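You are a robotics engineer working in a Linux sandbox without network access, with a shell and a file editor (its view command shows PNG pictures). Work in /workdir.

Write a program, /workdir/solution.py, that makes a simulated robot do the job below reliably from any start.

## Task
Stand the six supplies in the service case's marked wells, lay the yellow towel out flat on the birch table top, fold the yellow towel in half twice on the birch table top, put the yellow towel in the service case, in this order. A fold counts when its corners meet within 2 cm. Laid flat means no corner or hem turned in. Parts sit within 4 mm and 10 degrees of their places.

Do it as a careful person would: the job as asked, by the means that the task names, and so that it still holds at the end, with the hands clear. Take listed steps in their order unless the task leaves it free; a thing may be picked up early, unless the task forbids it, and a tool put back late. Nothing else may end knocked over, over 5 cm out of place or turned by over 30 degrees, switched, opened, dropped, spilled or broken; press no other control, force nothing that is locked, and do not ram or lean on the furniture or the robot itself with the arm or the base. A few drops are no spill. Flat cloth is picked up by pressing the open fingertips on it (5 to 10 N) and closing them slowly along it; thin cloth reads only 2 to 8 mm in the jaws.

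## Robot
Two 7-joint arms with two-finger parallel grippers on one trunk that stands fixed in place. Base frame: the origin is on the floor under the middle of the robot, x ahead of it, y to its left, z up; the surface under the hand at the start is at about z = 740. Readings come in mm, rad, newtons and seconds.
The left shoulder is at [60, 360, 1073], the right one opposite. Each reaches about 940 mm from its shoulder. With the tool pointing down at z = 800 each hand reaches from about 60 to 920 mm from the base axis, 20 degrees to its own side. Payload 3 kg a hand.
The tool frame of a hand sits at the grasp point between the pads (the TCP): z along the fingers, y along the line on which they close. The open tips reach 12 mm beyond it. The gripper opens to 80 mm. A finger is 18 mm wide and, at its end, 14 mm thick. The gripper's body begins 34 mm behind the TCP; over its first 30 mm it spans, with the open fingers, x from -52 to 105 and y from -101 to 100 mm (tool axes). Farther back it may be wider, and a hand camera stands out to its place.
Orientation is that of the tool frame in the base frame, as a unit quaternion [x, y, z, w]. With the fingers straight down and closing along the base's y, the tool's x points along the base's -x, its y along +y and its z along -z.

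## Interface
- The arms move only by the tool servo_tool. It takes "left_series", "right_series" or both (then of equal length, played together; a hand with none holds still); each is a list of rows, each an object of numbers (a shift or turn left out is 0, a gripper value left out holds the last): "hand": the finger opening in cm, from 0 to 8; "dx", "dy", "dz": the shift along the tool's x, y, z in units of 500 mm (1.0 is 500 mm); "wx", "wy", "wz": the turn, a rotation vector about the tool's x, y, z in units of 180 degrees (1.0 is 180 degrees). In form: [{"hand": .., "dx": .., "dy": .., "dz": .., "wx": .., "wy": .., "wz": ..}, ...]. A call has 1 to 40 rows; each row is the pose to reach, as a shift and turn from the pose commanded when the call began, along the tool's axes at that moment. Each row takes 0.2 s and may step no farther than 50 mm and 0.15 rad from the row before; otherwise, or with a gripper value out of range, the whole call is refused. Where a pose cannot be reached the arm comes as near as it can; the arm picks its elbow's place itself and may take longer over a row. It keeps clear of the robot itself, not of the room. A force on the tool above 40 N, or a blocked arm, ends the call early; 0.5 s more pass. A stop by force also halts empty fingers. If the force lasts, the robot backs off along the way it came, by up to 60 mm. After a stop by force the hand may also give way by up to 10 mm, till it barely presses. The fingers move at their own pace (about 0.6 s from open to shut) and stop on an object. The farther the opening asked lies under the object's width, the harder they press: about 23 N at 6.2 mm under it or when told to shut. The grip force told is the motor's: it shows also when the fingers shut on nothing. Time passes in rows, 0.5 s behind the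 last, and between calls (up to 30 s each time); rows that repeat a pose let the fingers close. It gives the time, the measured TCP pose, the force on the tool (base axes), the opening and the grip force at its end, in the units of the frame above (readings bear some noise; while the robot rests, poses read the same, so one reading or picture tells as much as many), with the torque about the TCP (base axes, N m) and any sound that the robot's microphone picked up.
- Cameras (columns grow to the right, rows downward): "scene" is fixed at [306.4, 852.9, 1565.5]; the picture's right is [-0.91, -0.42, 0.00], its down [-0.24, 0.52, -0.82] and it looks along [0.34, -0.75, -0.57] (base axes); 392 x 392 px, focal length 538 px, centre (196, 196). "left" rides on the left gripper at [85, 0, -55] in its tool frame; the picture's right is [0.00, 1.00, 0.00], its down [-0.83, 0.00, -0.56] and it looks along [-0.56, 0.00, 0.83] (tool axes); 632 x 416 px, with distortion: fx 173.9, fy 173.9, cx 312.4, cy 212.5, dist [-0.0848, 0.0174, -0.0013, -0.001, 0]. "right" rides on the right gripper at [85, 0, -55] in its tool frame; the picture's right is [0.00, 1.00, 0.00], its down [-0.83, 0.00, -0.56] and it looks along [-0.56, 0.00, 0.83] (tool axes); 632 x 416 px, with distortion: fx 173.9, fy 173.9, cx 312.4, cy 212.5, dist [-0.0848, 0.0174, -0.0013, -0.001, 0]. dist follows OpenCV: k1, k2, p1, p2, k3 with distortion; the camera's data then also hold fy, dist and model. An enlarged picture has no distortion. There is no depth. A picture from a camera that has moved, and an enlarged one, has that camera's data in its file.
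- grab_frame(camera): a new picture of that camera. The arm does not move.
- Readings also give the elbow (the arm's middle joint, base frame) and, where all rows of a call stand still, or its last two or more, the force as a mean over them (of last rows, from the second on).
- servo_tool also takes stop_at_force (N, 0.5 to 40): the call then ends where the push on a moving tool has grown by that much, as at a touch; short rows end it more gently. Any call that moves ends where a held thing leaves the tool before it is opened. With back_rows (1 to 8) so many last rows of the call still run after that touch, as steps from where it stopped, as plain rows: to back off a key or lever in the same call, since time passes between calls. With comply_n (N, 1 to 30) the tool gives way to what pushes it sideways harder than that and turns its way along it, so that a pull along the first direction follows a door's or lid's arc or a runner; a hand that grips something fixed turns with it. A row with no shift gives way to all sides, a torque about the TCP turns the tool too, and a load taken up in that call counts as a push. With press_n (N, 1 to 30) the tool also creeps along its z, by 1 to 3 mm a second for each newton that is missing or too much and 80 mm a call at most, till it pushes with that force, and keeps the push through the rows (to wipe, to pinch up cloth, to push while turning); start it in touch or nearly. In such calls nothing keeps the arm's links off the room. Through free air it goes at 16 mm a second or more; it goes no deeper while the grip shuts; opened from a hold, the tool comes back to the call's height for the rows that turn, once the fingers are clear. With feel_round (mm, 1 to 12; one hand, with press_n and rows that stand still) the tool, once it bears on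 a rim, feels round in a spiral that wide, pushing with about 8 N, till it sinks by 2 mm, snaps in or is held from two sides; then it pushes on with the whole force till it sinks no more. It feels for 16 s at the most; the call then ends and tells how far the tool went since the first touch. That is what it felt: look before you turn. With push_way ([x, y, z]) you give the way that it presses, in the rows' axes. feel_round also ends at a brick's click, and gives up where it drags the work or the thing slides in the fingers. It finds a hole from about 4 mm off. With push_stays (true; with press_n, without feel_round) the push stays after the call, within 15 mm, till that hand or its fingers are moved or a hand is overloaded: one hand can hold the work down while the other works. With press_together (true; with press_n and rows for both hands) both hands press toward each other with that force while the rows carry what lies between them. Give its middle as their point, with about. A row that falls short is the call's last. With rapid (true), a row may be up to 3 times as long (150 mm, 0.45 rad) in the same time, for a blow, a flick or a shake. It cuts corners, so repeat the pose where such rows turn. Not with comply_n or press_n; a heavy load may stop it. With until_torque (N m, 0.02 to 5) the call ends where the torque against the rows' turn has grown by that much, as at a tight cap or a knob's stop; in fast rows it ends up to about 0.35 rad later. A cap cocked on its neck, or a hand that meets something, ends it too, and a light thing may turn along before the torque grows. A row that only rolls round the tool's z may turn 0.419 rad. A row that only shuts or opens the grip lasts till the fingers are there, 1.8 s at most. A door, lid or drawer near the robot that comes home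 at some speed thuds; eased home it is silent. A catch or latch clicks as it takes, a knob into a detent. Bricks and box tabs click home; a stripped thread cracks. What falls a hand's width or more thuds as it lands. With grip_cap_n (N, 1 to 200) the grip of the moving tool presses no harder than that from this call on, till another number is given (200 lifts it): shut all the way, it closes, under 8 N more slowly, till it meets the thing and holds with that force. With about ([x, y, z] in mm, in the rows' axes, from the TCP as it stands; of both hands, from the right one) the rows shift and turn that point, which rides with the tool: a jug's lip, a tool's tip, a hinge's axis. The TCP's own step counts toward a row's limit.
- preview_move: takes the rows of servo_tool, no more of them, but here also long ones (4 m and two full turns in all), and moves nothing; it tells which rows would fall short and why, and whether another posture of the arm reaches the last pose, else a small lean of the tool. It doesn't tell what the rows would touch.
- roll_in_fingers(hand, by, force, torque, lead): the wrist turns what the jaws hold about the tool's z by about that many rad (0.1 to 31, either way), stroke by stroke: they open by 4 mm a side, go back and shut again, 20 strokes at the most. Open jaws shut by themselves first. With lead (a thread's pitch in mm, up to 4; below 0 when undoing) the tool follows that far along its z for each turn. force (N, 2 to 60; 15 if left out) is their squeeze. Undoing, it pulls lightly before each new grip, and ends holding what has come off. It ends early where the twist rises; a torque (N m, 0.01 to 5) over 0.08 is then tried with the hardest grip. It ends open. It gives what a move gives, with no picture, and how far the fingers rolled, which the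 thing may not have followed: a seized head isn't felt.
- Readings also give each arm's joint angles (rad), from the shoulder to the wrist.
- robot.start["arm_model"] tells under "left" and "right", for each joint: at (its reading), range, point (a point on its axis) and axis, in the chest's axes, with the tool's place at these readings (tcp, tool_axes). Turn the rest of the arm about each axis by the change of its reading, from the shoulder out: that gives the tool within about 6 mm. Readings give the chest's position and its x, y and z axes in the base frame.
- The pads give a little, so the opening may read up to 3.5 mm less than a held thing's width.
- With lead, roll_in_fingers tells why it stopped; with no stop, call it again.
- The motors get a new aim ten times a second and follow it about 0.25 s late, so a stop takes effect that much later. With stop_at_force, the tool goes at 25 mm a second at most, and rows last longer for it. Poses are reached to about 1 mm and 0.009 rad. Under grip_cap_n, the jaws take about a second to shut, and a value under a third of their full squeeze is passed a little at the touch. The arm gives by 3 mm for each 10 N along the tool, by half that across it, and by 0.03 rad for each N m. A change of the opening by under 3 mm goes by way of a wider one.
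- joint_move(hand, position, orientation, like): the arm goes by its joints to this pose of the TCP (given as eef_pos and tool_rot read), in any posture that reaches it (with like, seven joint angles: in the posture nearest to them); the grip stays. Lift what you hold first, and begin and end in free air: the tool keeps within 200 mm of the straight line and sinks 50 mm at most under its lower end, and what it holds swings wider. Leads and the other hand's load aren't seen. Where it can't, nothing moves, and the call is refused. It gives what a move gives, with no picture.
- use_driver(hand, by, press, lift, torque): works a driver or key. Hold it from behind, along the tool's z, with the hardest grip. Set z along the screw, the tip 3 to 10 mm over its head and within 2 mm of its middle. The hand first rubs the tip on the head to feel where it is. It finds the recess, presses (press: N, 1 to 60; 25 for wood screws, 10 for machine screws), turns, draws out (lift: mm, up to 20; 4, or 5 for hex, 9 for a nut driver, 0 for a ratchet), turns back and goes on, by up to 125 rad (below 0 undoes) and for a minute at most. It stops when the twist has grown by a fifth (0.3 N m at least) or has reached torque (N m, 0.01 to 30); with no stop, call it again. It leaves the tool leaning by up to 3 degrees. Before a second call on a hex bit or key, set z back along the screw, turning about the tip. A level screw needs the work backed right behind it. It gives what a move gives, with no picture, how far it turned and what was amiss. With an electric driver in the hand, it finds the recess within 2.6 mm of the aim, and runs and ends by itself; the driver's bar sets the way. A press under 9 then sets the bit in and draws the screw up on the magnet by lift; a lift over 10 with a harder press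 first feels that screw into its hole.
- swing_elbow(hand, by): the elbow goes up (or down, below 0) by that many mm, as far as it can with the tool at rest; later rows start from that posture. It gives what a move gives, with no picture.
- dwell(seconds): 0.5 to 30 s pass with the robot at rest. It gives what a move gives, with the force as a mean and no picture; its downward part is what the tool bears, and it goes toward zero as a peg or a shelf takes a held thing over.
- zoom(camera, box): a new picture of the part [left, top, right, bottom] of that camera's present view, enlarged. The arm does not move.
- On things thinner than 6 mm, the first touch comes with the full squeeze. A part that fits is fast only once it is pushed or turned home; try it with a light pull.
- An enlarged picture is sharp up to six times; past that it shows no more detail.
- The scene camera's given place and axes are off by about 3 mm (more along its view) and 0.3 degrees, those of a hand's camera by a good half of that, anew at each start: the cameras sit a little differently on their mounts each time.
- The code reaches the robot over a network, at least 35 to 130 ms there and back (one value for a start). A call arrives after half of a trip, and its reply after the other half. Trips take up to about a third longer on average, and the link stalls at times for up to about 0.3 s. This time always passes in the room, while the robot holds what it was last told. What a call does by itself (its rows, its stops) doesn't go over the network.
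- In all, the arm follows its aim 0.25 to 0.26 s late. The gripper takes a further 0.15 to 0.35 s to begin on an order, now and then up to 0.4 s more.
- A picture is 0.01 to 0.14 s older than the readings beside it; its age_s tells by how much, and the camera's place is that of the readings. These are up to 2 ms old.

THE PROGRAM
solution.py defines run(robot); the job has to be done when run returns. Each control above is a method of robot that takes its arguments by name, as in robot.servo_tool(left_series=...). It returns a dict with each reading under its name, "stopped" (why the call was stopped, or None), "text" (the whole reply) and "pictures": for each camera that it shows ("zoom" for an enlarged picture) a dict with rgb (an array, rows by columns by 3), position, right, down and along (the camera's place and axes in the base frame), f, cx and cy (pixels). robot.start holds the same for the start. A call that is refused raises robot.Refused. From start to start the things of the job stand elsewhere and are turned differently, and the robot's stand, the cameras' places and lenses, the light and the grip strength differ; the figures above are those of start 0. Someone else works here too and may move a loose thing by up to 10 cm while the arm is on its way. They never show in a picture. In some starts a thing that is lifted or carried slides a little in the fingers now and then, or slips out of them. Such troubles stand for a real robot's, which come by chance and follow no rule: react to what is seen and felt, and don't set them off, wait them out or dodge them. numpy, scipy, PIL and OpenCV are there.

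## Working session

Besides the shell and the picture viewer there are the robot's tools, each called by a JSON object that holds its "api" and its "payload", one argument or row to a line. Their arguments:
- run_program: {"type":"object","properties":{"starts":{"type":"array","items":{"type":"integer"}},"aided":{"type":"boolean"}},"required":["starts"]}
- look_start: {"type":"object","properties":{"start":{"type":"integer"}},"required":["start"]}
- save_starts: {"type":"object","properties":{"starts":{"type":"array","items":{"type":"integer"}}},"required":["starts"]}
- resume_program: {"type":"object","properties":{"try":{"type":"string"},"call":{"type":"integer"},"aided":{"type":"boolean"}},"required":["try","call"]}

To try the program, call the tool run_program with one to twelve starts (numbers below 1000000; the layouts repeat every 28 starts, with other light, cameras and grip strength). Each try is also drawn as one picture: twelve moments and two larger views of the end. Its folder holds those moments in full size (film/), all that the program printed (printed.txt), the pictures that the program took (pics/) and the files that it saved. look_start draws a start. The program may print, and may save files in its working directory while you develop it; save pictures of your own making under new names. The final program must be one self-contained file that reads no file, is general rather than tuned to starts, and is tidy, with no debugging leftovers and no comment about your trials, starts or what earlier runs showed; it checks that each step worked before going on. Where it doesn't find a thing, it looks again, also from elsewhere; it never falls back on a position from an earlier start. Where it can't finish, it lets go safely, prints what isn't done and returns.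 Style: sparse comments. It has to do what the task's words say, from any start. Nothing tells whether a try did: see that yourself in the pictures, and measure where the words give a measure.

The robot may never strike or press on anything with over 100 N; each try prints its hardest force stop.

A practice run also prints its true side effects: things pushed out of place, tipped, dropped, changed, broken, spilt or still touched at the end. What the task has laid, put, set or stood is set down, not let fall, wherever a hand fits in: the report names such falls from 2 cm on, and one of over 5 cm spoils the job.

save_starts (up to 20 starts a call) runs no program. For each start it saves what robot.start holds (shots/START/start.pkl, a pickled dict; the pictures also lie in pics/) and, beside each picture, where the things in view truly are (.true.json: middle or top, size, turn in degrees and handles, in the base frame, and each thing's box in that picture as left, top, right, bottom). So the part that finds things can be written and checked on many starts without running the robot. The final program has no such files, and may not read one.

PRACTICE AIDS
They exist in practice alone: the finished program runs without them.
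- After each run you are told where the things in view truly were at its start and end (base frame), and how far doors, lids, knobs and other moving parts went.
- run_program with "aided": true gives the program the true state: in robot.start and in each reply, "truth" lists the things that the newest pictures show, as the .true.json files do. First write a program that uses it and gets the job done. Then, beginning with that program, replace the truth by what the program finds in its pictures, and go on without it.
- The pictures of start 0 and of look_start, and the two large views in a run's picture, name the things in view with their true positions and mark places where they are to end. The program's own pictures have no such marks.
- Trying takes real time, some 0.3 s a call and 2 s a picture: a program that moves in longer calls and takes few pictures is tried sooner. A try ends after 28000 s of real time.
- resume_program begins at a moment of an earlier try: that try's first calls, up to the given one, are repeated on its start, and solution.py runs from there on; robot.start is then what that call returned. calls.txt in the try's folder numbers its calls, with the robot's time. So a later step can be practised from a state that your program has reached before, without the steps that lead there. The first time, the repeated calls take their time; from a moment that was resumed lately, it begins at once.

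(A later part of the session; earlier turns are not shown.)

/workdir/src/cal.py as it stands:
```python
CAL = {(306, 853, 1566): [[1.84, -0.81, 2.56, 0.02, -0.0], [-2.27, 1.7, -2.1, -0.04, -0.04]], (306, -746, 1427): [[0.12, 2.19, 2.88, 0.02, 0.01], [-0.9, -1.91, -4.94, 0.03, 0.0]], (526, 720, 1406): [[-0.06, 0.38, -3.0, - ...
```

```bash
cd /workdir; cat src/e_outline.py src/f_towel.py src/h_main.py
```

```text
TOWEL = 313.0
Hold = namedtuple("Hold", "tip inward worth")


class Outline:
    """The rim of the largest yellow patch as it lies on the table: counter-clockwise, a point each millimetre."""

    def __init__(self, view, z=TABLE + 2):
        yellow = np.uint8(view.tint[..., 1] - view.tint[..., 0] > 0.55)
        rims = cv2.findContours(yellow, cv2.RETR_EXTERNAL, cv2.CHAIN_APPROX_NONE)[0]
        pixels = max(rims, key=cv2.contourArea, default=np.zeros((1, 1, 2)))[:, 0]
        self.whole = pixels.min() > 0 and (pixels.max(0) + 1 < yellow.shape[::-1]).all()
        rim = view.on_plane(ndimage.gaussian_filter1d(np.float32(pixels), 0.8, 0, mode="wrap"), z)[:, :2]
        run = np.cumsum(norm(rim - np.roll(rim, 1, 0)))
        self.points = np.column_stack([np.interp(np.arange(max(run[-1], 1)), run, c) for c in rim.T])
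        self.area = cv2.contourArea(np.float32(self.points))
        self.middle = (self.points.min(0) + self.points.max(0)) / 2
        self.radius = abs(self.points - self.middle).max()

    def bend(self, span):
        """The rim's turn at each point in degrees, between chords of that length."""
        p = self.points @ [1, 1j]
        return np.degrees(np.angle((np.roll(p, -span) - p) * np.conj(p - np.roll(p, span))))

    def corners(self):
        """Points that jut out; a true corner is sharp and keeps its right angle, where a fold is rounded."""
        fine, middle, wide = (self.bend(span) for span in (4, 12, 35))
        peaks = np.flatnonzero((middle > 20) & (middle == ndimage.maximum_filter1d(middle, 25, mode="wrap")))
        sharp = ndimage.maximum_filter1d(fine, 5, mode="wrap")
        worth = ramp(sharp, 25, 65) * ramp(abs(middle - 90), 50, 15) * ramp(abs(wide - 92), 60, 18)
        along = unit(np.roll(self.points, -35, 0) - np.roll(self.points, 35, 0))
        return [Hold(self.points[k], vec(-along[k, 1], along[k, 0]), worth[k]) for k in peaks]

    def farthest(self, outward):
        reach = self.points @ outward
        return Hold(self.points[reach > reach.max() - 1.5].mean(0) + 0.7 * outward, -outward, 1.0)

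    def point(self, outward):
        """The corner that juts out farthest this way."""
        tip = self.farthest(outward).tip
        return Hold(tip, unit(self.points[norm(self.points - tip) < 55].mean(0) - tip), 1.0)

    def hem(self, tip, way):
        """The rim's direction from a corner, on the side that leads most nearly this way."""
        rim = np.roll(self.points, -norm(self.points - tip).argmin(), 0)
        along = max(unit(rim[[55, -55]] - rim[[8, -8]]), key=lambda chord: chord @ way)
        return along if along @ way > 0.8 else way

    def polygon(self):
        """Indices of the three or four rim points that span the most area, counter-clockwise."""
        marks = np.unique((self.points @ toward(np.arange(0, 360, 15))).argmax(0))
        best = np.array(max(itertools.combinations(marks, min(4, len(marks))),
                            key=lambda four: cv2.contourArea(np.float32(self.points[list(four)]))))
        sides = unit(np.roll(self.points[best], -1, 0) - self.points[best])
        return best[(sides * np.roll(sides, 1, 0)).sum(1) < 0.85]

    def vertices(self):
        """The polygon's points; their worth tells how well the rim there shows a flat, square corner."""
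        marks, near, wide = self.polygon(), ndimage.maximum_filter1d(self.bend(12), 7, mode="wrap"), self.bend(35)
        tips = self.points[marks]
        inward = unit(unit(np.roll(tips, 1, 0) - tips) + unit(np.roll(tips, -1, 0) - tips))
        worth = 1 - np.maximum(abs(near[marks] - 86) / 44, abs(wide[marks] - 88) / 32)
        return [Hold(*parts) for parts in zip(tips, inward, worth)]

    def dents(self):
        """Where a side falls back from the line between its corners."""
        marks = self.polygon()
        for first, last in zip(marks, np.roll(marks, -1)):
            side = np.roll(self.points, -first, 0)[:(last - first) % len(self.points)]
            inward = toward(heading(side[-1] - side[0]) + 90)
            depth = (side - side[0]) @ inward
            if depth.max() > 15:
                yield Hold(side[depth.argmax()], inward, 0.0)

    def size(self):
        """Width and length of the smallest rectangle around it."""
        return np.sort(cv2.minAreaRect(np.float32(self.points))[1])

    def side(self, outward):
        """The middle of the side that faces this way."""
        tips = self.points[self.polygon()]
        along = max(unit(np.roll(tips, -1, 0) - tips), key=lambda a: vec(a[1], -a[0]) @ outward)
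        inward = vec(-along[1], along[0])
        band = self.points[self.points @ inward < (self.points @ inward).min() + 35]
        run = band @ along
        half = (run.min() + run.max()) / 2
        return Hold(half * along + (band[abs(run - half) < 30] @ inward).mean() * inward, inward, np.ptp(run))


CLOTH = TABLE + TIP + 1.7
BAY_LEANS = (-4, 26)
Pinch = namedtuple("Pinch", "place axes opening swing")


def bar(centre, z, half, turn=0.0, tilt=0.0, gap=None, yaws=(90, 90), leans=(0, 0)):
    """Both hands on a line that is turned from the y axis; yaws and leans point their fingers toward each other."""
    swing = Rot.from_rotvec(-np.radians(tilt) * vec(toward(turn + 90), 0)).as_matrix()
    return {h: (vec(centre + SIDE[h] * half * toward(turn + 90), z), swing @ ori(turn - SIDE[h] * yaw, lean), gap)
            for h, yaw, lean in zip(HANDS, yaws, leans)}


def table_edge(eyes):
    """How far ahead the light table top begins."""
    view = eyes.look_from("right", vec(420, -100, TABLE + 380), 0, vec(300, -100, TABLE), 180)
    places = grid(vec(300, -100), 150, 2)
    light = np.median(view.read(np.float32(view.rgb[..., 0]), lifted(places, TABLE)), 1)
    return places[np.gradient(light).argmax(), 0, 0]


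class Towel:
    def __init__(self, rig, eyes, case, obstacles):
        self.rig, self.eyes, self.case, self.obstacles = rig, eyes, case, obstacles
        self.edge, y = table_edge(eyes), case(0, -338)[1]
        log('edge', self.edge, case(-375, 0)[0])
        self.zone = vec(max(492 - 45 * ramp(-y, 290, 390), self.edge + 195), y)
        self.where = case(-30, -330)
        self.swing = dict.fromkeys(HANDS, 0)
        self.tail = toward(125)
        self.tried = []
        self.layered = False
        self.flatter = "left"
        self.dice = np.random.default_rng(0)

    def overview(self):
        for spot in [self.where, self.zone] + [self.case(p) for p in ((-230, -100), (0, -60), (120, -330), (-230, 200))]:
            for _ in range(3):
                hand = "left" if spot[1] > 100 else "right"
                eye = vec(max(spot[0], 380), spot[1], TABLE + 400)
                outline = Outline(self.eyes.look_from(hand, eye, 0, vec(spot, TABLE), 280))
                if outline.area < 6000:
                    break
                moved, spot = norm(outline.middle - spot), outline.middle
                if outline.whole and moved + outline.radius < 220:
                    self.where = spot
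                    outline = Outline(self.eyes.look(hand, vec(spot, TABLE), outline.radius + 15))
                    note(self.rig, outline)
                    return outline
        raise Failed("the towel was not found")

    def both(self, *poses, **options):
        self.rig.path({h: [pose[h] for pose in poses] for h in HANDS}, **options)
        return all(norm(self.rig.at(h) - poses[-1][h][0]) < 12 for h in HANDS)

    def grips(self, hand):
        return 0.7 < self.rig.gap(hand) < 25

    def holds(self):
        return all(self.grips(h) for h in HANDS)

    def span(self):
        left, right = self.rig.aim["left"][0], self.rig.aim["right"][0]
        return (left + right)[:2] / 2, norm(left - right) / 2, wrap(heading(left - right) - 90)

    def press(self, hands, force, gap=None, hold=0):
        down = (-UP @ self.rig.aim[hands[0]][1]).tolist()
        options = {"push_way": down} if len(hands) == 1 and down[2] < 0.99 else {}
        return self.rig.go({h: (None, None, gap) for h in hands}, hold=hold, press_n=force, **options)

    def touch(self, hands, force, gap=None):
        return any(not self.press(hands, force, gap, hold=4) for _ in range(3))

    def descend(self, hand, p, r, opening):
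        self.rig.path({hand: [(None, None, opening), (p + 50 * UP, r, opening), (p + 7 * UP, r, opening)]}, step=25)
        return norm(self.rig.at(hand) - p - 7 * UP) < 8

    def pinch(self, hands, opening, force):
        for _ in range(3):
            if self.touch(hands, force, opening) and not self.press(hands, force, 0):
                for h in hands: log(' pinch', h, force, angles(self.rig.aim[h][1]).round(), self.rig.at(h).round(), self.rig.gap(h))
                return all(self.grips(h) for h in hands)
        return False

    def fits(self, hand, p, r, gap):
        return (p[0] > self.edge + 45 and in_reach(hand, p, r) and in_reach(hand, p + 110 * UP, r)
                and clearance(p, r, gap, self.obstacles) > 4)

    def hover(self, hand, p, r, gap):
        """Goes to a pose over the towel, staying low if the hand is there already."""
        low = self.case.local(self.rig.at(hand))[1] < -150
        self.rig.travel(hand, p, r, gap, height=CLOTH + (100 if low or stretch(hand, vec(p[:2], CRUISE), r) > 707 else 200))

    def corner_pose(self, hand, hold):
        """Where and how a hand can pinch behind a corner, and how far it is swung from the corner's line; or None."""
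        options = itertools.product((54, 62) if self.layered else (36, 46, 58), (0, 22, -22, 45, -45), (0, 10, -10, 19, -20, -30))
        for depth, swing, lean in sorted(options, key=lambda o: 4 * o[0] + abs(o[1]) + abs(o[2])):
            line = heading(hold.inward)
            p = vec(hold.tip + depth * hold.inward - 17 * np.sin(np.radians(2 * swing)) * toward(line + 90), CLOTH + abs(lean) / 9)
            if self.fits(hand, p, ori(line + swing, lean), 56):
                return Pinch(p, ori(line + swing, lean), 56, swing)
        return None

    def hem_pose(self, hand, hold, along, outline):
        """At a square corner, a pinch whose ridge runs along the hem leaves the towel its full width."""
        across = toward(heading(along) + 90)
        across = across * np.sign(across @ hold.inward)
        run, depth = ((outline.points - hold.tip) @ np.c_[along, across]).T
        rim = [run[abs(depth - d) < 4].min(initial=99) for d in (10, 39, 68)]
        for lean in (0, 10, 19, -12, -24) if max(rim) < 32 else ():
            p = vec(hold.tip + 39 * across + max(rim[0] + 14, rim[1] + 12, rim[2] + 4) * along, CLOTH + abs(lean) / 9)
            if self.fits(hand, p, ori(heading(along), lean), 48):
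                return Pinch(p, ori(heading(along), lean), 48, None)
        return None

    def take(self, hand, hold, outline, along=None, lightest=6):
        """Looks at a corner again from close by and pinches it."""
        def plan():
            return (along is not None and self.hem_pose(hand, hold, outline.hem(hold.tip, along), outline)
                    or self.corner_pose(hand, hold))

        pose = plan()
        for force in ((3,) * self.layered + (lightest, 8, 10)) * bool(pose):
            self.hover(hand, pose.place + 110 * UP, pose.axes, 80)
            outline = Outline(self.eyes.look(hand, vec(hold.tip, TABLE), 125))
            outline.points = outline.points[norm(outline.points - hold.tip) < 95]
            if len(outline.points) < 60:
                break
            hold = outline.farthest(-hold.inward)
            log('  seen', hold.tip.round(), off(self.rig, hold.tip))
            pose = plan() if force < 10 else self.corner_pose(hand, hold)
            if not pose or not self.descend(hand, *pose[:3]):
                break
            self.swing[hand] = pose.swing
            if self.pinch([hand], pose.opening, force):
                return True
        return False

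    def release(self, opening):
        """Opens the hands, but only low over the table."""
        rig = self.rig
        aloft = [h for h in HANDS if self.grips(h) and rig.at(h)[2] > CLOTH + 45]
        if aloft:
            inward = vec(self.edge + 150 - np.mean([rig.at(h)[0] for h in aloft]), 0, 0)
            spots = {h: rig.aim[h][0] + inward for h in aloft}
            rig.path({h: [(p, ori(angles(rig.aim[h][1])[0], 7), None), (vec(p[:2], CLOTH + 20), None, None)]
                      for h, p in spots.items()}, step=20)
        low = [h for h in HANDS if rig.at(h)[2] < CLOTH + 100]
        if low:
            rig.go({h: (None, None, max(opening, rig.gap(h))) for h in low}, hold=1)
            rig.go({h: (rig.aim[h][0] + 50 * UP, None, None) for h in low}, step=20)

    def draw_out(self, outline):
        """One hand hangs the towel out by a corner and trails it; the other takes its far end and is returned."""
        rig, x = self.rig, self.edge + 180
        options = [(c.worth + (c.tip @ self.tail + norm(c.tip - outline.points.mean(0))) / 55 + self.dice.normal(0, 0.15), (hand, c))
                   for hand in HANDS for c in outline.corners() if self.corner_pose(hand, c)]
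        if not options:
            raise Failed("the towel lies out of reach")
        first, hold = first_choice(options)[1]
        second, side = OTHER[first], SIDE[first]
        rig.park(second)
        if not self.take(first, hold, outline, None, 4):
            self.tail = toward(heading(self.tail) + 110)
            return None
        r = ori(self.swing[first] / 2 - 80 * side, 15)
        rig.move(first, vec(rig.at(first)[:2], CLOTH + 110), step=20)
        rig.path({first: rig.arc(first, vec(x, -190 * side, CLOTH + 420), r, height=0)}, step=25, hold=5)
        rig.move(first, vec(x, 240 * side, CLOTH + 15), r, step=25)
        eye, spot = vec(x, -190 * side, TABLE + 380), vec(x, -110 * side, TABLE)
        outline = Outline(self.eyes.look_from(second, eye, 0, spot, 200, alone=False))
        note(rig, outline)
        self.where, self.tail = vec(x, 80 * side), vec(0, -side)
        hold = outline.point(self.tail)
        ready = self.grips(first) and outline.area > 3000 and hold.tip[1] * side < -40
        return second if ready and self.take(second, hold, outline, toward(heading(hold.inward) + 42 * side)) else None

    def take_heap(self, outline):
        """Held by opposite corners, the towel is trailed as a triangle; one hand then changes over to its tip."""
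        rig, keeper = self.rig, self.draw_out(outline)
        if not keeper:
            return None
        free = OTHER[keeper]
        side = SIDE[free]
        yaws = [125 if self.swing[h] is None else 90 for h in HANDS]
        half = self.tauten(vec(self.edge + 160, 55 * side), 125, 200, yaws)
        if not self.holds() or half < 150:
            return -1 if self.holds() else None
        course = [(-22, 260, -35), (-22, 90, -30), (85, 70, -20), (215, 25, 0)]
        poses = [bar(vec(self.edge + x, 55 * side), CLOTH + z, half - 10, 0, tilt, yaws=yaws) for x, z, tilt in course]
        if not (self.both(poses[0], step=20, hold=4) and self.both(*poses[1:], step=18)):
            return None
        rig.move(free, gap=62, hold=1)
        rig.go({free: (rig.aim[free][0] + 70 * UP, None, None), keeper: (None, ori(angles(rig.aim[keeper][1])[0], 14), None)}, step=20)
        eye, spot = vec(self.edge + 80, 200 * side, TABLE + 330), vec(self.edge + 120, 40 * side, TABLE)
        self.where, self.tail = vec(self.edge + 180, 55 * side), np.zeros(2)
        for last in (False, True):
            outline = Outline(self.eyes.look_from(free, eye, -45 * side, spot, 180, alone=False))
            note(rig, outline)
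            hold = outline.point(unit([-1, -0.25 * side]))
            overhang = self.edge + 32 - hold.tip[0]
            if last or overhang < 0:
                break
            rig.shift(keeper, vec(0, -side * min(40 + 1.8 * overhang, 150), 0), step=15)
        ready = self.grips(keeper) and outline.area > 3000
        return -1 if ready and self.take(free, hold, outline, unit(rig.at(keeper)[:2] - hold.tip), 5) else None

    def best_hem(self, outline):
        """The side that is most like a whole hem, and not one that has just been tried."""
        corners, options = outline.vertices(), []
        for a, b in zip(corners, corners[1:] + corners[:1]):
            length, along = norm(a.tip - b.tip), unit(b.tip - a.tip)
            worth = np.clip([a.worth, b.worth], 0, 0.7).sum() - max(abs(length - TOWEL) - 8, 0) / 40
            for way, holds in ((-1, {"left": a, "right": b}), (1, {"left": b, "right": a})):
                turn = wrap(heading(holds["left"].tip - holds["right"].tip) - 90)
                if -108 < turn < 38 and 215 < length < 340 and all(self.corner_pose(h, holds[h]) for h in HANDS):
                    bonus = 0.5 * (way > 0 if worth > 1.1 else turn < -55) - sum(along @ t > 0.8 for t in self.tried)
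                    options.append((worth + bonus + self.dice.normal(0, 0.05), (holds, way, turn, along)))
        log('  options', [(round(float(o[0]), 1), o[1][1], round(o[1][2])) for o in options])
        return first_choice(options)

    def take_hem(self, outline, holds, way, turn, along):
        log(' hem', way, round(turn), round(norm(holds['left'].tip - holds['right'].tip)))
        first, second = HANDS if turn > 15 else HANDS[::-1]
        self.tried.append(along)
        self.rig.park(second)
        if not self.take(first, holds[first], outline, toward(turn - 90 * SIDE[first])):
            return None
        p, r = self.rig.aim[first]
        if angles(r)[1] < -5:
            for slack in (0, 20, 40, 60):
                pose = p + vec(slack * toward(turn - 90 * SIDE[first]), 8), ori(angles(r)[0])
                if in_reach(first, *pose) and clearance(*pose, 0, self.obstacles) > 3:
                    self.rig.move(first, *pose, step=12)
                    break
        return way if self.take(second, holds[second], outline, toward(turn - 90 * SIDE[second])) else None

    def tauten(self, home, least, most, yaws=(90, 90)):
        """Lifts the towel to hang over home and draws the hands apart till it pulls; gives half their distance."""
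        centre, half, turn = self.span()
        half = np.clip(half - 15, least, most - 28)
        self.rig.go({h: (vec(self.rig.at(h)[:2], CLOTH + 85), None, None) for h in HANDS}, step=20)
        self.both(*[bar(centre + t * (home - centre), CLOTH + 85 + 235 * t ** 1.3, half, (1 - t) * turn, yaws=yaws)
                    for t in (0.3, 0.6, 1)], step=30, hold=3)
        self.both(bar(home, CLOTH + 320, most, yaws=yaws), step=1.5, stop_at_force=3)
        log(' taut', round(2 * self.span()[1]), self.rig.gap('left'), self.rig.gap('right'), list(self.swing.values())); rel(self.rig)
        return max(self.span()[1] - 2, least)

    def lay(self, way):
        """Trails the towel by a taut hem, toward the robot (-1) or in over the table's edge (1)."""
        rig, (middle, y) = self.rig, self.zone
        half = self.tauten(vec(430, max(y, -300)), 108, 158)
        if not self.holds():
            return
        gathered = [h for h in HANDS if self.swing[h] is not None]
        yaws = [90 + ramp(half, 95, 125) * np.clip(40 * way - SIDE[h] * self.swing[h], -55, 55) if h in gathered else 90
                for h in HANDS]

        def pose(x, z, tilt, aside=0, lean=6 * ramp(-y * way, 300, 380)):
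            return bar(vec(x, y + aside + 0.7 * max(146 - half, 0)), CLOTH + z, half, 0, tilt, yaws=yaws, leans=(lean, 0))

        def reached(limit, *rest):
            return next((x for x in np.linspace(limit, 450, 50) if all(in_reach(h, *p[:2]) for h, p in pose(x, *rest).items())), 450)

        end = reached(middle + 117 * way, 50, -7 * way)
        if way < 0:
            lean, drop = 22 * ramp(-y, 150, 330), 290 if gathered else 262
            start = reached(self.edge + 550, drop, 35, -20, lean)
            course = [(start - 30, 310, 35, -20, lean), (start, drop, 35, -20, lean), (start - 100, drop - 40, 30, -20, lean)]
        else:
            start, aside = self.edge - 18, max(-340 - y, 0)
            course = [(start, 320, -35, aside), (start, 190, -35, aside), (start + 70, 180, -30), (start + 160, 170, -25)]
        if (self.both(pose(*course[0]), step=20, hold=4)
                and self.both(*[pose(*c) for c in course[1:]], pose(end - 38 * way, 42, 22 * way), step=16, hold=2)
                and self.both(pose(end - 48 * way, 14, 20 * way), pose(end - 52 * way, 6, -7 * way), step=6)):
            self.land(way, pose(end, 0, 0))
            self.where, self.tail, self.tried = vec(end - 117 * way, y), np.zeros(2), [vec(0, way)]

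    def land(self, way, level):
        """The leading fingers open with the strip beyond the ridge and pull out the slack; then all four iron the ridge."""
        rig = self.rig
        self.touch(HANDS, 5)
        self.touch(HANDS, 5, 52)
        for _ in range(3):
            if not rig.go({h: (vec(p[:2] + [0, 5 * SIDE[h]], rig.aim[h][0][2]), None, None) for h, (p, _, _) in level.items()},
                          step=6, press_n=3):
                break
        rig.go({h: (vec(rig.aim[h][0][:2], CLOTH + 1), level[h][1], None) for h in HANDS}, turn=0.04)
        self.touch(HANDS, 5)
        self.touch(HANDS, 5, 76)

    def smooth(self, tip, inward):
        """One fingertip pins the cloth while the other sweeps outward from it, which turns out a curled corner or hem."""
        rig, pin = self.rig, tip + 70 * inward
        for span, lean, hand, flip in itertools.product((80, 68, 56), (0, -15, 15, -28), HANDS[::-1], (1, -1)):
            r = ori(heading(inward) - 90 * flip, lean, -1.2 * flip)
            stroke = [(vec(pin - (gap / 2 + 7) * inward, CLOTH + abs(lean) / 9), r, gap) for gap in range(8, span + 1, 6)]
            if all(self.fits(hand, *pose) for pose in (stroke[0], stroke[-1])):
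                rig.park(OTHER[hand])
                self.hover(hand, stroke[0][0] + 25 * UP, r, 8)
                rig.move(hand, stroke[0][0] + 3 * UP, r, step=12)
                self.press([hand], 5, hold=3)
                sunk = (rig.aim[hand][0] - stroke[0][0])[2]
                rig.play({hand: [(p + (sunk + 0.008 * gap) * UP, r, gap) for p, r, gap in stroke + stroke[-1:] * 2]})
                log('  smooth', hand, lean, span, off(rig, tip), round(sunk, 1), rig.force(hand), rig.last[hand + '_moment'])
                rig.shift(hand, 30 * UP, step=15)
                return

    def curls(self, outline):
        """How high each corner stands up from the table, from its shift when seen from elsewhere."""
        eye = vec(outline.middle + [0, 220], TABLE + 400)
        tips = np.array([c.tip for c in Outline(self.eyes.look_from("right", eye, 0, vec(outline.middle, TABLE), 200)).vertices()])
        heights = [2 * (c.tip - tips[norm(tips - c.tip).argmin()])[1] for c in outline.vertices()]
        log('  curls', [(off(self.rig, c.tip), round(z)) for c, z in zip(outline.vertices(), heights)])
        return np.array(heights)

    def spread(self):
        """Lays the towel out again and again till it lies flat; gives its outline."""
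        smoothed, hopeful = False, True
        for turn in range(20):
            outline = self.overview()
            share, corners = outline.area / TOWEL ** 2, outline.vertices()
            faults = [c for c in corners if c.worth < 0.5] + list(outline.dents())
            shortest = min(norm(a.tip - b.tip) for a, b in zip(corners, corners[1:] + corners[:1]))
            log('  worth', [(off(self.rig, c.tip), round(float(c.worth), 1)) for c in corners], len(faults), round(shortest))
            if not faults and share > 0.97 - 0.001 * turn and shortest > 300 - 0.5 * turn:
                heights = self.curls(outline)
                faults = [c for c, z in zip(corners, heights) if z > 16 and not smoothed]
                if not faults:
                    _, y = min((z, c.tip[1]) for c, z in zip(corners, heights) if c.tip[0] < outline.middle[0])
                    self.flatter = "left" if y > outline.middle[1] else "right"
                    return outline
            if faults and share > 0.92 and not smoothed:
                for tip, inward, _ in faults:
                    self.smooth(tip, inward)
                smoothed = True
                continue
            if turn:
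                self.layered = not hopeful and share < 0.53 and not (self.layered and turn % 3 == 0)
            worth, hem = self.best_hem(outline)
            smoothed, hopeful = False, hem and share > 0.52 and worth > (-0.6 if share > 0.7 else 0.6)
            way = self.take_hem(outline, *hem) if hopeful else self.take_heap(outline)
            if way:
                self.lay(way)
            self.release(62)
        raise Failed("the towel would not lie flat")



def calibrate(rig, eyes):
    waiting = HANDS
    for x, y in ((350, 200), (380, 130), (350, 330), (420, 450)):
        spots = {h: vec(x, y * SIDE[h], TABLE + 110) for h in waiting}
        rig.path({h: rig.arc(h, p, ori(0, -10), 80) + [(p, None, None)] for h, p in spots.items()})
        waiting = [h for h in waiting if not eyes.calibrate(h)]
        if not waiting:
            break


def clear_hands(rig):
    """Sets down what a hand still holds, then takes both hands out of the way."""
    for hand in HANDS:
        if rig.gap(hand) > 0.7 and rig.last[hand + "_grasp_force"] > 5:
            rig.move(hand, vec(rig.at(hand)[:2], CLOTH + 10), step=5, stop_at_force=4)
            rig.move(hand, gap=rig.gap(hand) + 12)
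    for hand in HANDS:
        rig.park(hand)


def run(robot):
    rig = Rig(robot)
    eyes = Eyes(rig)
    undone = ["standing the supplies in their wells", "laying the towel flat, folding it twice and putting it in the case"]
    try:
        calibrate(rig, eyes)
        supplies = Supplies(rig, eyes)
        supplies.locate_case()
        supplies.stow()
        del undone[0]
        towel = Folder(rig, eyes, supplies.case, supplies.obstacles(None))
        for _ in range(2):
            outline = towel.fold()
            if outline and towel.pack(outline):
                print("Done: the supplies stand in their wells and the folded towel lies in the case.")
                break
        else:
            raise Failed("the towel did not stay neatly folded")
    except (Failed, robot.Refused) as trouble:
        print(f"Not done: {'; '.join(undone)} ({trouble}).")
    clear_hands(rig)
```

```bash
cd /workdir; cat src/dbg.py src/e11.py src/e20.py src/e21.py src/e22.py; cat ed.py wl.py zs.py zl.sh cal.py
```

```text
import time, pickle
_log = open('log.txt', 'w')
def log(*a): print(*a, file=_log, flush=True)
def thing(rep, name):
    for t in rep.get('truth', []):
        if t['name'] == name: return t
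def brief(g, h):
    r = g.last
    return f"t={r['time_s']} p={r[h+'_eef_pos']} F={g.force(h)} gap={r[h+'_finger_gap']} gf={r[h+'_grasp_force']} {(r['stopped'] or '')[:90]}"
def tws(g):
    t = thing(g.last, 'yellow towel')
    return t and f"own={[[int(a) for a in k] for k in t['own_corners']]} open={t['lies_open']} top={t['top_z']} " + str({k: v for k, v in t.items() if k not in ('name', 'centre', 'corners', 'own_corners', 'lies_open', 'top_z')} or '')
def own(g): return np.array(thing(g.last, 'yellow towel')['own_corners'])
class Spy:
    def __init__(s, robot):
        s._r = robot; s.start = robot.start; s.Refused = robot.Refused; s.n = 0; s.zooms = 0; s.all = {t['name']: t for t in robot.start.get('truth') or [] if 'centre' in t}; s.truth = robot.start.get('truth')
    def true(s, sup):
        return s.all.get({'air duster': 'air duster can', 'screen cleaner': 'screen cleaner bottle', 'swab tube': 'foam swab tube', 'thermal paste': 'thermal paste jar', 'fan oil': 'fan oil bottle', 'solder tube': 'solder coil tube'}[sup.name])
    def err(s, sup, p):
        t = s.true(sup)
        return None if t is None or p is None else (p[:2] - t['centre'][:2]).round(1).tolist()
    def __getattr__(s, name):
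        f = getattr(s._r, name)
        def call(**kw):
            try: rep = f(**kw)
            except s._r.Refused as e:
                log('   REFUSED', name, e); raise
            s.n += 1; s.zooms += name == 'zoom'
            s.truth = rep.get('truth') or s.truth
            for t in rep.get('truth') or []:
                if 'centre' in t: s.all[t['name']] = t
            if name not in ('zoom', 'grab_frame', 'preview_move'):
                extra = [l for l in rep['text'].split('\n') if l and not l.startswith(('left_', 'right_', 'chest', 'time_s', 'left joints', 'right joints', 'stops so far', 'hardest press'))]
                if extra: log(f'   [{s.n}]', ' | '.join(extra)[:330])
            return rep
        return call
def proj(c, P):
    Q = (np.atleast_2d(P) - c['position']) @ np.array([c['right'], c['down'], c['along']]).T
    x, y = Q[:, 0] / Q[:, 2], Q[:, 1] / Q[:, 2]
    return np.c_[x * c['f'] + c['cx'], y * c['f'] + c['cy']]
def peek(g, h, P, yaw=0, pitch=0, dist=170, half=45):
    R = ori(yaw, pitch)
    p = vec(P) - dist * R @ [-0.563, 0, 0.826] - R @ [85, 0, -55]
    g.move(h, p, R, 80)
    g.robot.zoom(camera=h, box=[int(312 - 1.5 * half), 212 - half, int(312 + 1.5 * half), 212 + half])
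def inhand(g, h, s):
    t = g.robot.true(s); p, r = g.pose(h); d = vec(t['centre']) - p; y = angles(r)[0]
    log('    inhand', round(d[:2] @ toward(y), 1), round(d[:2] @ toward(y + 90), 1), round(d[2], 1), 'tilt', t['tilt'], 'gap', g.gap(h))
def towel_truth(g): return g.robot.all['yellow towel']
def own(g): return np.array(towel_truth(g)['own_corners'])
def off(g, p):
    d = norm(own(g)[:, :2] - p[:2]); return f'c{d.argmin()}:{d.min():.0f}'
def tws(g):
    t = towel_truth(g)
    return f"own={[[int(a) for a in k] for k in t['own_corners']]} open={t['lies_open']} top={t['top_z']} ".replace(', ', ',') + str({k: v for k, v in t.items() if k not in ('name', 'centre', 'corners', 'own_corners', 'lies_open', 'top_z', 'box')} or '')
_notes = []
def note(g, o):
    _notes.append((g.robot.zooms, o.points, towel_truth(g))); pickle.dump(_notes, open('notes.pkl', 'wb'))
    log(f'view[{g.robot.n}] t={g.last["time_s"]} area={o.area / TOWEL ** 2:.3f}', tws(g))
def begin(robot):
    robot = Spy(robot)
    g = Rig(robot); e = Eyes(g)
    g.path({h: g.arc(h, vec(350, 200 * SIDE[h], 850), ori(0, -10), 80) + [(vec(350, 200 * SIDE[h], 850), None, None)] for h in HANDS})
    for h in HANDS: e.calibrate(h)
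    return robot, g, e
def case_truth(robot):
    t = [t for t in robot.start['truth'] if t['name'] == 'service case']
    return next((u['centre'] for u in t if 'centre' in u), None) or vec(t[0]['top'])[:2] + [0, 43]
def guarded(f, *a):
    import traceback
    try: return f(*a)
    except Exception: log(traceback.format_exc()[-500:])
def rel(g, tag=''):
    l, r = g.at('left'), g.at('right'); m = (l + r) / 2; u = unit(vec((l - r)[:2], 0)); K = own(g)
    Q = (K - m) @ np.array([np.cross(u, UP), u, UP]).T
    log('   rel' + tag, str(Q.round().astype(int).tolist()).replace(' ', ''), pairs(g))
def pairs(g):
    K = own(g); return 'pairs=' + str([int(round(norm(K[a] - K[b]))) for a, b in ((0, 1), (2, 3), (1, 2), (0, 3), (0, 2), (1, 3))]).replace(' ', '')
def resume(robot):
    robot = Spy(robot); pics = {}
    for c in ('left', 'right', 'scene'):
        rep = robot.grab_frame(camera=c); pics.update(rep['pictures'])
    robot.start = dict(robot.dwell(seconds=0.5), pictures=pics, truth=rep['truth'])
    g = Rig(robot); e = Eyes(g)
    key = tuple(round(float(a)) for a in pics['scene']['position'])
    if key in CAL:
        for h, v in zip(HANDS, CAL[key]): e.offset[h], e.cast[h] = vec(v[:3]), vec(v[3:])
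    else: log('no calibration', key)
    return robot, g, e, Frame(case_truth(robot), 0)
def closeup(g, hands=('right',)):
    for h in hands: g.robot.zoom(camera=h, box=[212, 195, 412, 330])
def folder(robot):
    robot, g, e, case = resume(robot)
    global table_edge
    table_edge = lambda eyes: case(-385, 0)[0]
    T = Folder(g, e, case, bench_points(case)); T.where = own(g)[:, :2].mean(0)
    return g, e, case, T
def state(g, tag, h): log(tag, g.at(h).round(), g.gap(h), str(own(g).astype(int).tolist()).replace(' ', ''), pairs(g))
def run(robot):
    robot, g, e = begin(robot)
    case = Frame(case_truth(robot), 0)
    T = Folder(g, e, case, bench_points(case)); ov = T.overview
    def limited():
        if g.last['time_s'] > 560: raise Failed('time')
        return ov()
    T.overview = limited
    def go():
        for _ in range(3):
            o = T.fold()
            if o: log('pack', T.pack(o)); break
    try: go()
    except Failed as f: log(f)
_run = run
def run(robot):
    robot = Spy(robot); guarded(_run, robot); log('END', robot.n)
def run(robot):
    g, e, case, T = folder(robot)
    def go():
        T.where = vec(400, 0); o = T.overview(); hand = 'right'
        spine = o.side(vec(1, 0))
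        p, r = vec(o.middle, CLOTH + 7), ori(heading(-spine.inward))
        T.hover(hand, p + 50 * UP, r, 80); T.descend(hand, p, r, 80); T.touch([hand], 4); log(brief(g, hand))
        g.move(hand, vec(case(-215, -43), g.aim[hand][0][2]), ori(case.yaw), step=8, press_n=4); g.shift(hand, 40 * UP, step=15)
        T.where = case(-215, -43); o = T.overview(); T.folded(o, 156, 156)
        spine = o.side(vec(1, 0)); D = 52
        r = ori(heading(-spine.inward) + 90, 0, 1.5)
        sweep = [(vec(spine.tip + (D - gap / 2) * spine.inward, CLOTH + 7), r, gap) for gap in range(64, -1, -4)]
        T.hover(hand, sweep[0][0] + 50 * UP, r, 64)
        T.descend(hand, *sweep[0]); T.touch([hand], 7); log(brief(g, hand), g.last[hand + '_moment'])
        sunk = (g.aim[hand][0] - sweep[0][0])[2]
        g.play({hand: [(p + sunk * UP, r, gap) for p, r, gap in sweep + sweep[-1:] * 3]}); closeup(g, [hand]); state(g, 'shut', hand)
        pose = lambda x, z, tilt: (vec(case(x, -43), FLOOR + z), ori(case.yaw + 90, 0, -tilt), None)
        g.path({hand: [pose(-150, 55, 0), pose(-75, 55, 0)]}, step=8); state(g, 'wall', hand); g.robot.zoom(camera=hand, box=[112, 100, 512, 400])
        g.path({hand: [pose(-20, 45, 0), pose(28, 22, 0)]}, step=8); state(g, 'in', hand); g.robot.zoom(camera=hand, box=[112, 100, 512, 400])
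        p, r = g.aim[hand]
        g.play({hand: [(p + [gap / 2, 0, 0], r, gap) for gap in list(range(8, 53, 4)) + [52] * 3]}); log(brief(g, hand)); T.release(52)
        T.where = case(0, -43); T.folded(T.overview(), 156, 156)
    guarded(go)
def ends(g, tag):
    K = own(g); log(tag, str(K.astype(int).tolist()).replace(' ', ''), 'top', towel_truth(g)['top_z'], pairs(g))
def run(robot):
    g, e, case, T = folder(robot)
    def go():
        T.release(60); T.where = vec(400, 0); o = T.overview()
        spine, hems = o.side(vec(1, 0)).tip, o.side(vec(-1, 0)).tip
        line, width, middle = heading(spine - hems), norm(spine - hems), (spine + hems) / 2
        p, r = vec(spine - 9 * toward(line), CLOTH + 2.5), ori(line)
        T.hover('right', p + 50 * UP, r, 48); T.descend('right', p, r, 48); T.pinch(['right'], 48, 7); ends(g, 'seed')
        T.touch(['right'], 5, 44); g.shift('right', 50 * UP); ends(g, 'open')
        T.straddle(bar(middle - 10 * toward(line), CLOTH + 9, 100, line, gap=80, leans=(15, 15))); T.touch(HANDS, 8); T.touch(HANDS, 8)
        log(g.last['left_moment'], g.last['right_moment'])
        for half in (88, 76):
            T.both(bar(middle - 10 * toward(line), np.mean([g.aim[h][0][2] for h in HANDS]), half, line, leans=(15, 15)), step=3, press_n=8); ends(g, f'push {half}'); closeup(g)
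        g.go({h: (g.aim[h][0] + 60 * UP, None, None) for h in HANDS}); ends(g, 'free')
        e.look_from('right', vec(middle[0] - 170, middle[1], TABLE + 200), 0, vec(middle, TABLE), 120)
        T.straddle(bar(middle + 2 * toward(line), CLOTH + 10, width / 2 - 10, line - 90, gap=56, leans=(13, 13))); closeup(g)
        g.go({h: (None, None, 0) for h in HANDS}); closeup(g)
        T.comb(180, 13); T.release(24); T.folded(T.overview(), 156, 156)
    guarded(go)
def sub(path, a, b):
    path = 'src/' + path + '.py'; s = open(path).read(); assert s.count(a) == 1, (path, a, s.count(a)); open(path, 'w').write(s.replace(a, b))
def cut(path, a, b, new):
    path = 'src/' + path + '.py'; s = open(path).read(); i = s.index(a); j = s.index(b, i) if b else len(s); open(path, 'w').write(s[:i] + new + s[j:])
import sys,re,glob
# compact towel log: wl.py NNN [start]
for d in sorted(glob.glob(f'runs/{sys.argv[1]}_start{sys.argv[2] if len(sys.argv)>2 else "*"}')):
    out=[]; on=False
    for l in open(d+'/log.txt'):
        l=l.strip()
        if l.startswith(('edge','view')): on=True
        if not on or l.startswith(('seen','rel','options')) or 'changed by as much' in l: continue
        m=re.match(r'view\[(\d+)\] t=\S+ area=(\S+) own=(\S+)',l)
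        if m: l=f'\n [{m[1]}] {m[2]}' + (' z='+','.join(str(k[2]-741) for k in eval(m[3])) if float(m[2])>.9 else '')
        l=re.sub(r'pinch (.)[a-z]* ([0-9.]*) .*\] ',r'\1\2:',l)
        l=re.sub(r'smooth (.)\w+ (\S+) (\d+) (\S+).*',r'sm(\4)',l)
        l=re.sub(r'stopped in row.*?\((.)\w+ hand\).*limit at.*',r'F\1',l)
        l=re.sub(r'np.float64|[\'\[\]]|, (?=\()','',l) if l.startswith(('worth','curls')) else l
        l=l.replace('hand out of reach, approached as far as the arm can','OOR').replace('None','H')[:130]
        out.append(l)
    s=' '.join(out)
    s=re.sub(r'\n (\[\d+\] 0\.[0-3]\d+) (?!worth|folded)',r'\1 ',s)
    print('==',d,s)
import sys,glob,os,re
# zs.py cols w h run:start:call,call ...  -> montage of the zoom at/before that call
def zoom_at(r,s,c):
    d=f'runs/{r}_start{s}'
    z=sorted(glob.glob(d+'/pics/*_zoom.png'),key=lambda f:int(os.path.basename(f).split('_')[0]))
    n=[int(re.match(r'\s*(\d+)',l)[1]) for l in open(d+'/calls.txt') if 'zoom' in l and re.match(r'\s*(\d+)',l)]
    return [f for f,k in zip(z[::-1],n[::-1]) if k<=int(c)][0]
if __name__=='__main__':
    fs=[zoom_at(*a.split(':')[:2],c) for a in sys.argv[4:] for c in a.split(':')[2].split(',')]
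    os.system(f'python3 mont.py v/a.png {" ".join(sys.argv[1:4])} '+' '.join(fs))
# log of the last run + montage of its last $1 zoom pictures
cd /workdir; date; d=runs/$(ls runs | tail -1); grep -v "calib\|changed by as much" $d/log.txt | sed 's/hand out of reach, approached as far as the arm can//' | cut -c1-${W:-170}
[ -n "$1" ] && python3 mont.py v/a.png ${2:-3} ${3:-400} ${4:-264} $(ls $d/pics/*_zoom.png | tail -$1)
import glob,re,pickle
out={}
for f in sorted(glob.glob('runs/*/log.txt')):
    L=[l for l in open(f) if l.startswith('calib')]
    n=f.split('start')[1].split('/')[0]
    if len(L)>=2 and int(f[5:8])>40 and glob.glob(f'shots/{n}/start.pkl'):
        p=pickle.load(open(f'shots/{n}/start.pkl','rb'))['pictures']['scene']
        out[tuple(round(float(a)) for a in p['position'])]=[[float(x) for x in re.findall(r'-?\d+\.\d*',l)] for l in L[:2]]
open('src/cal.py','w').write(f'CAL = {out}\n'); print(len(out))
```

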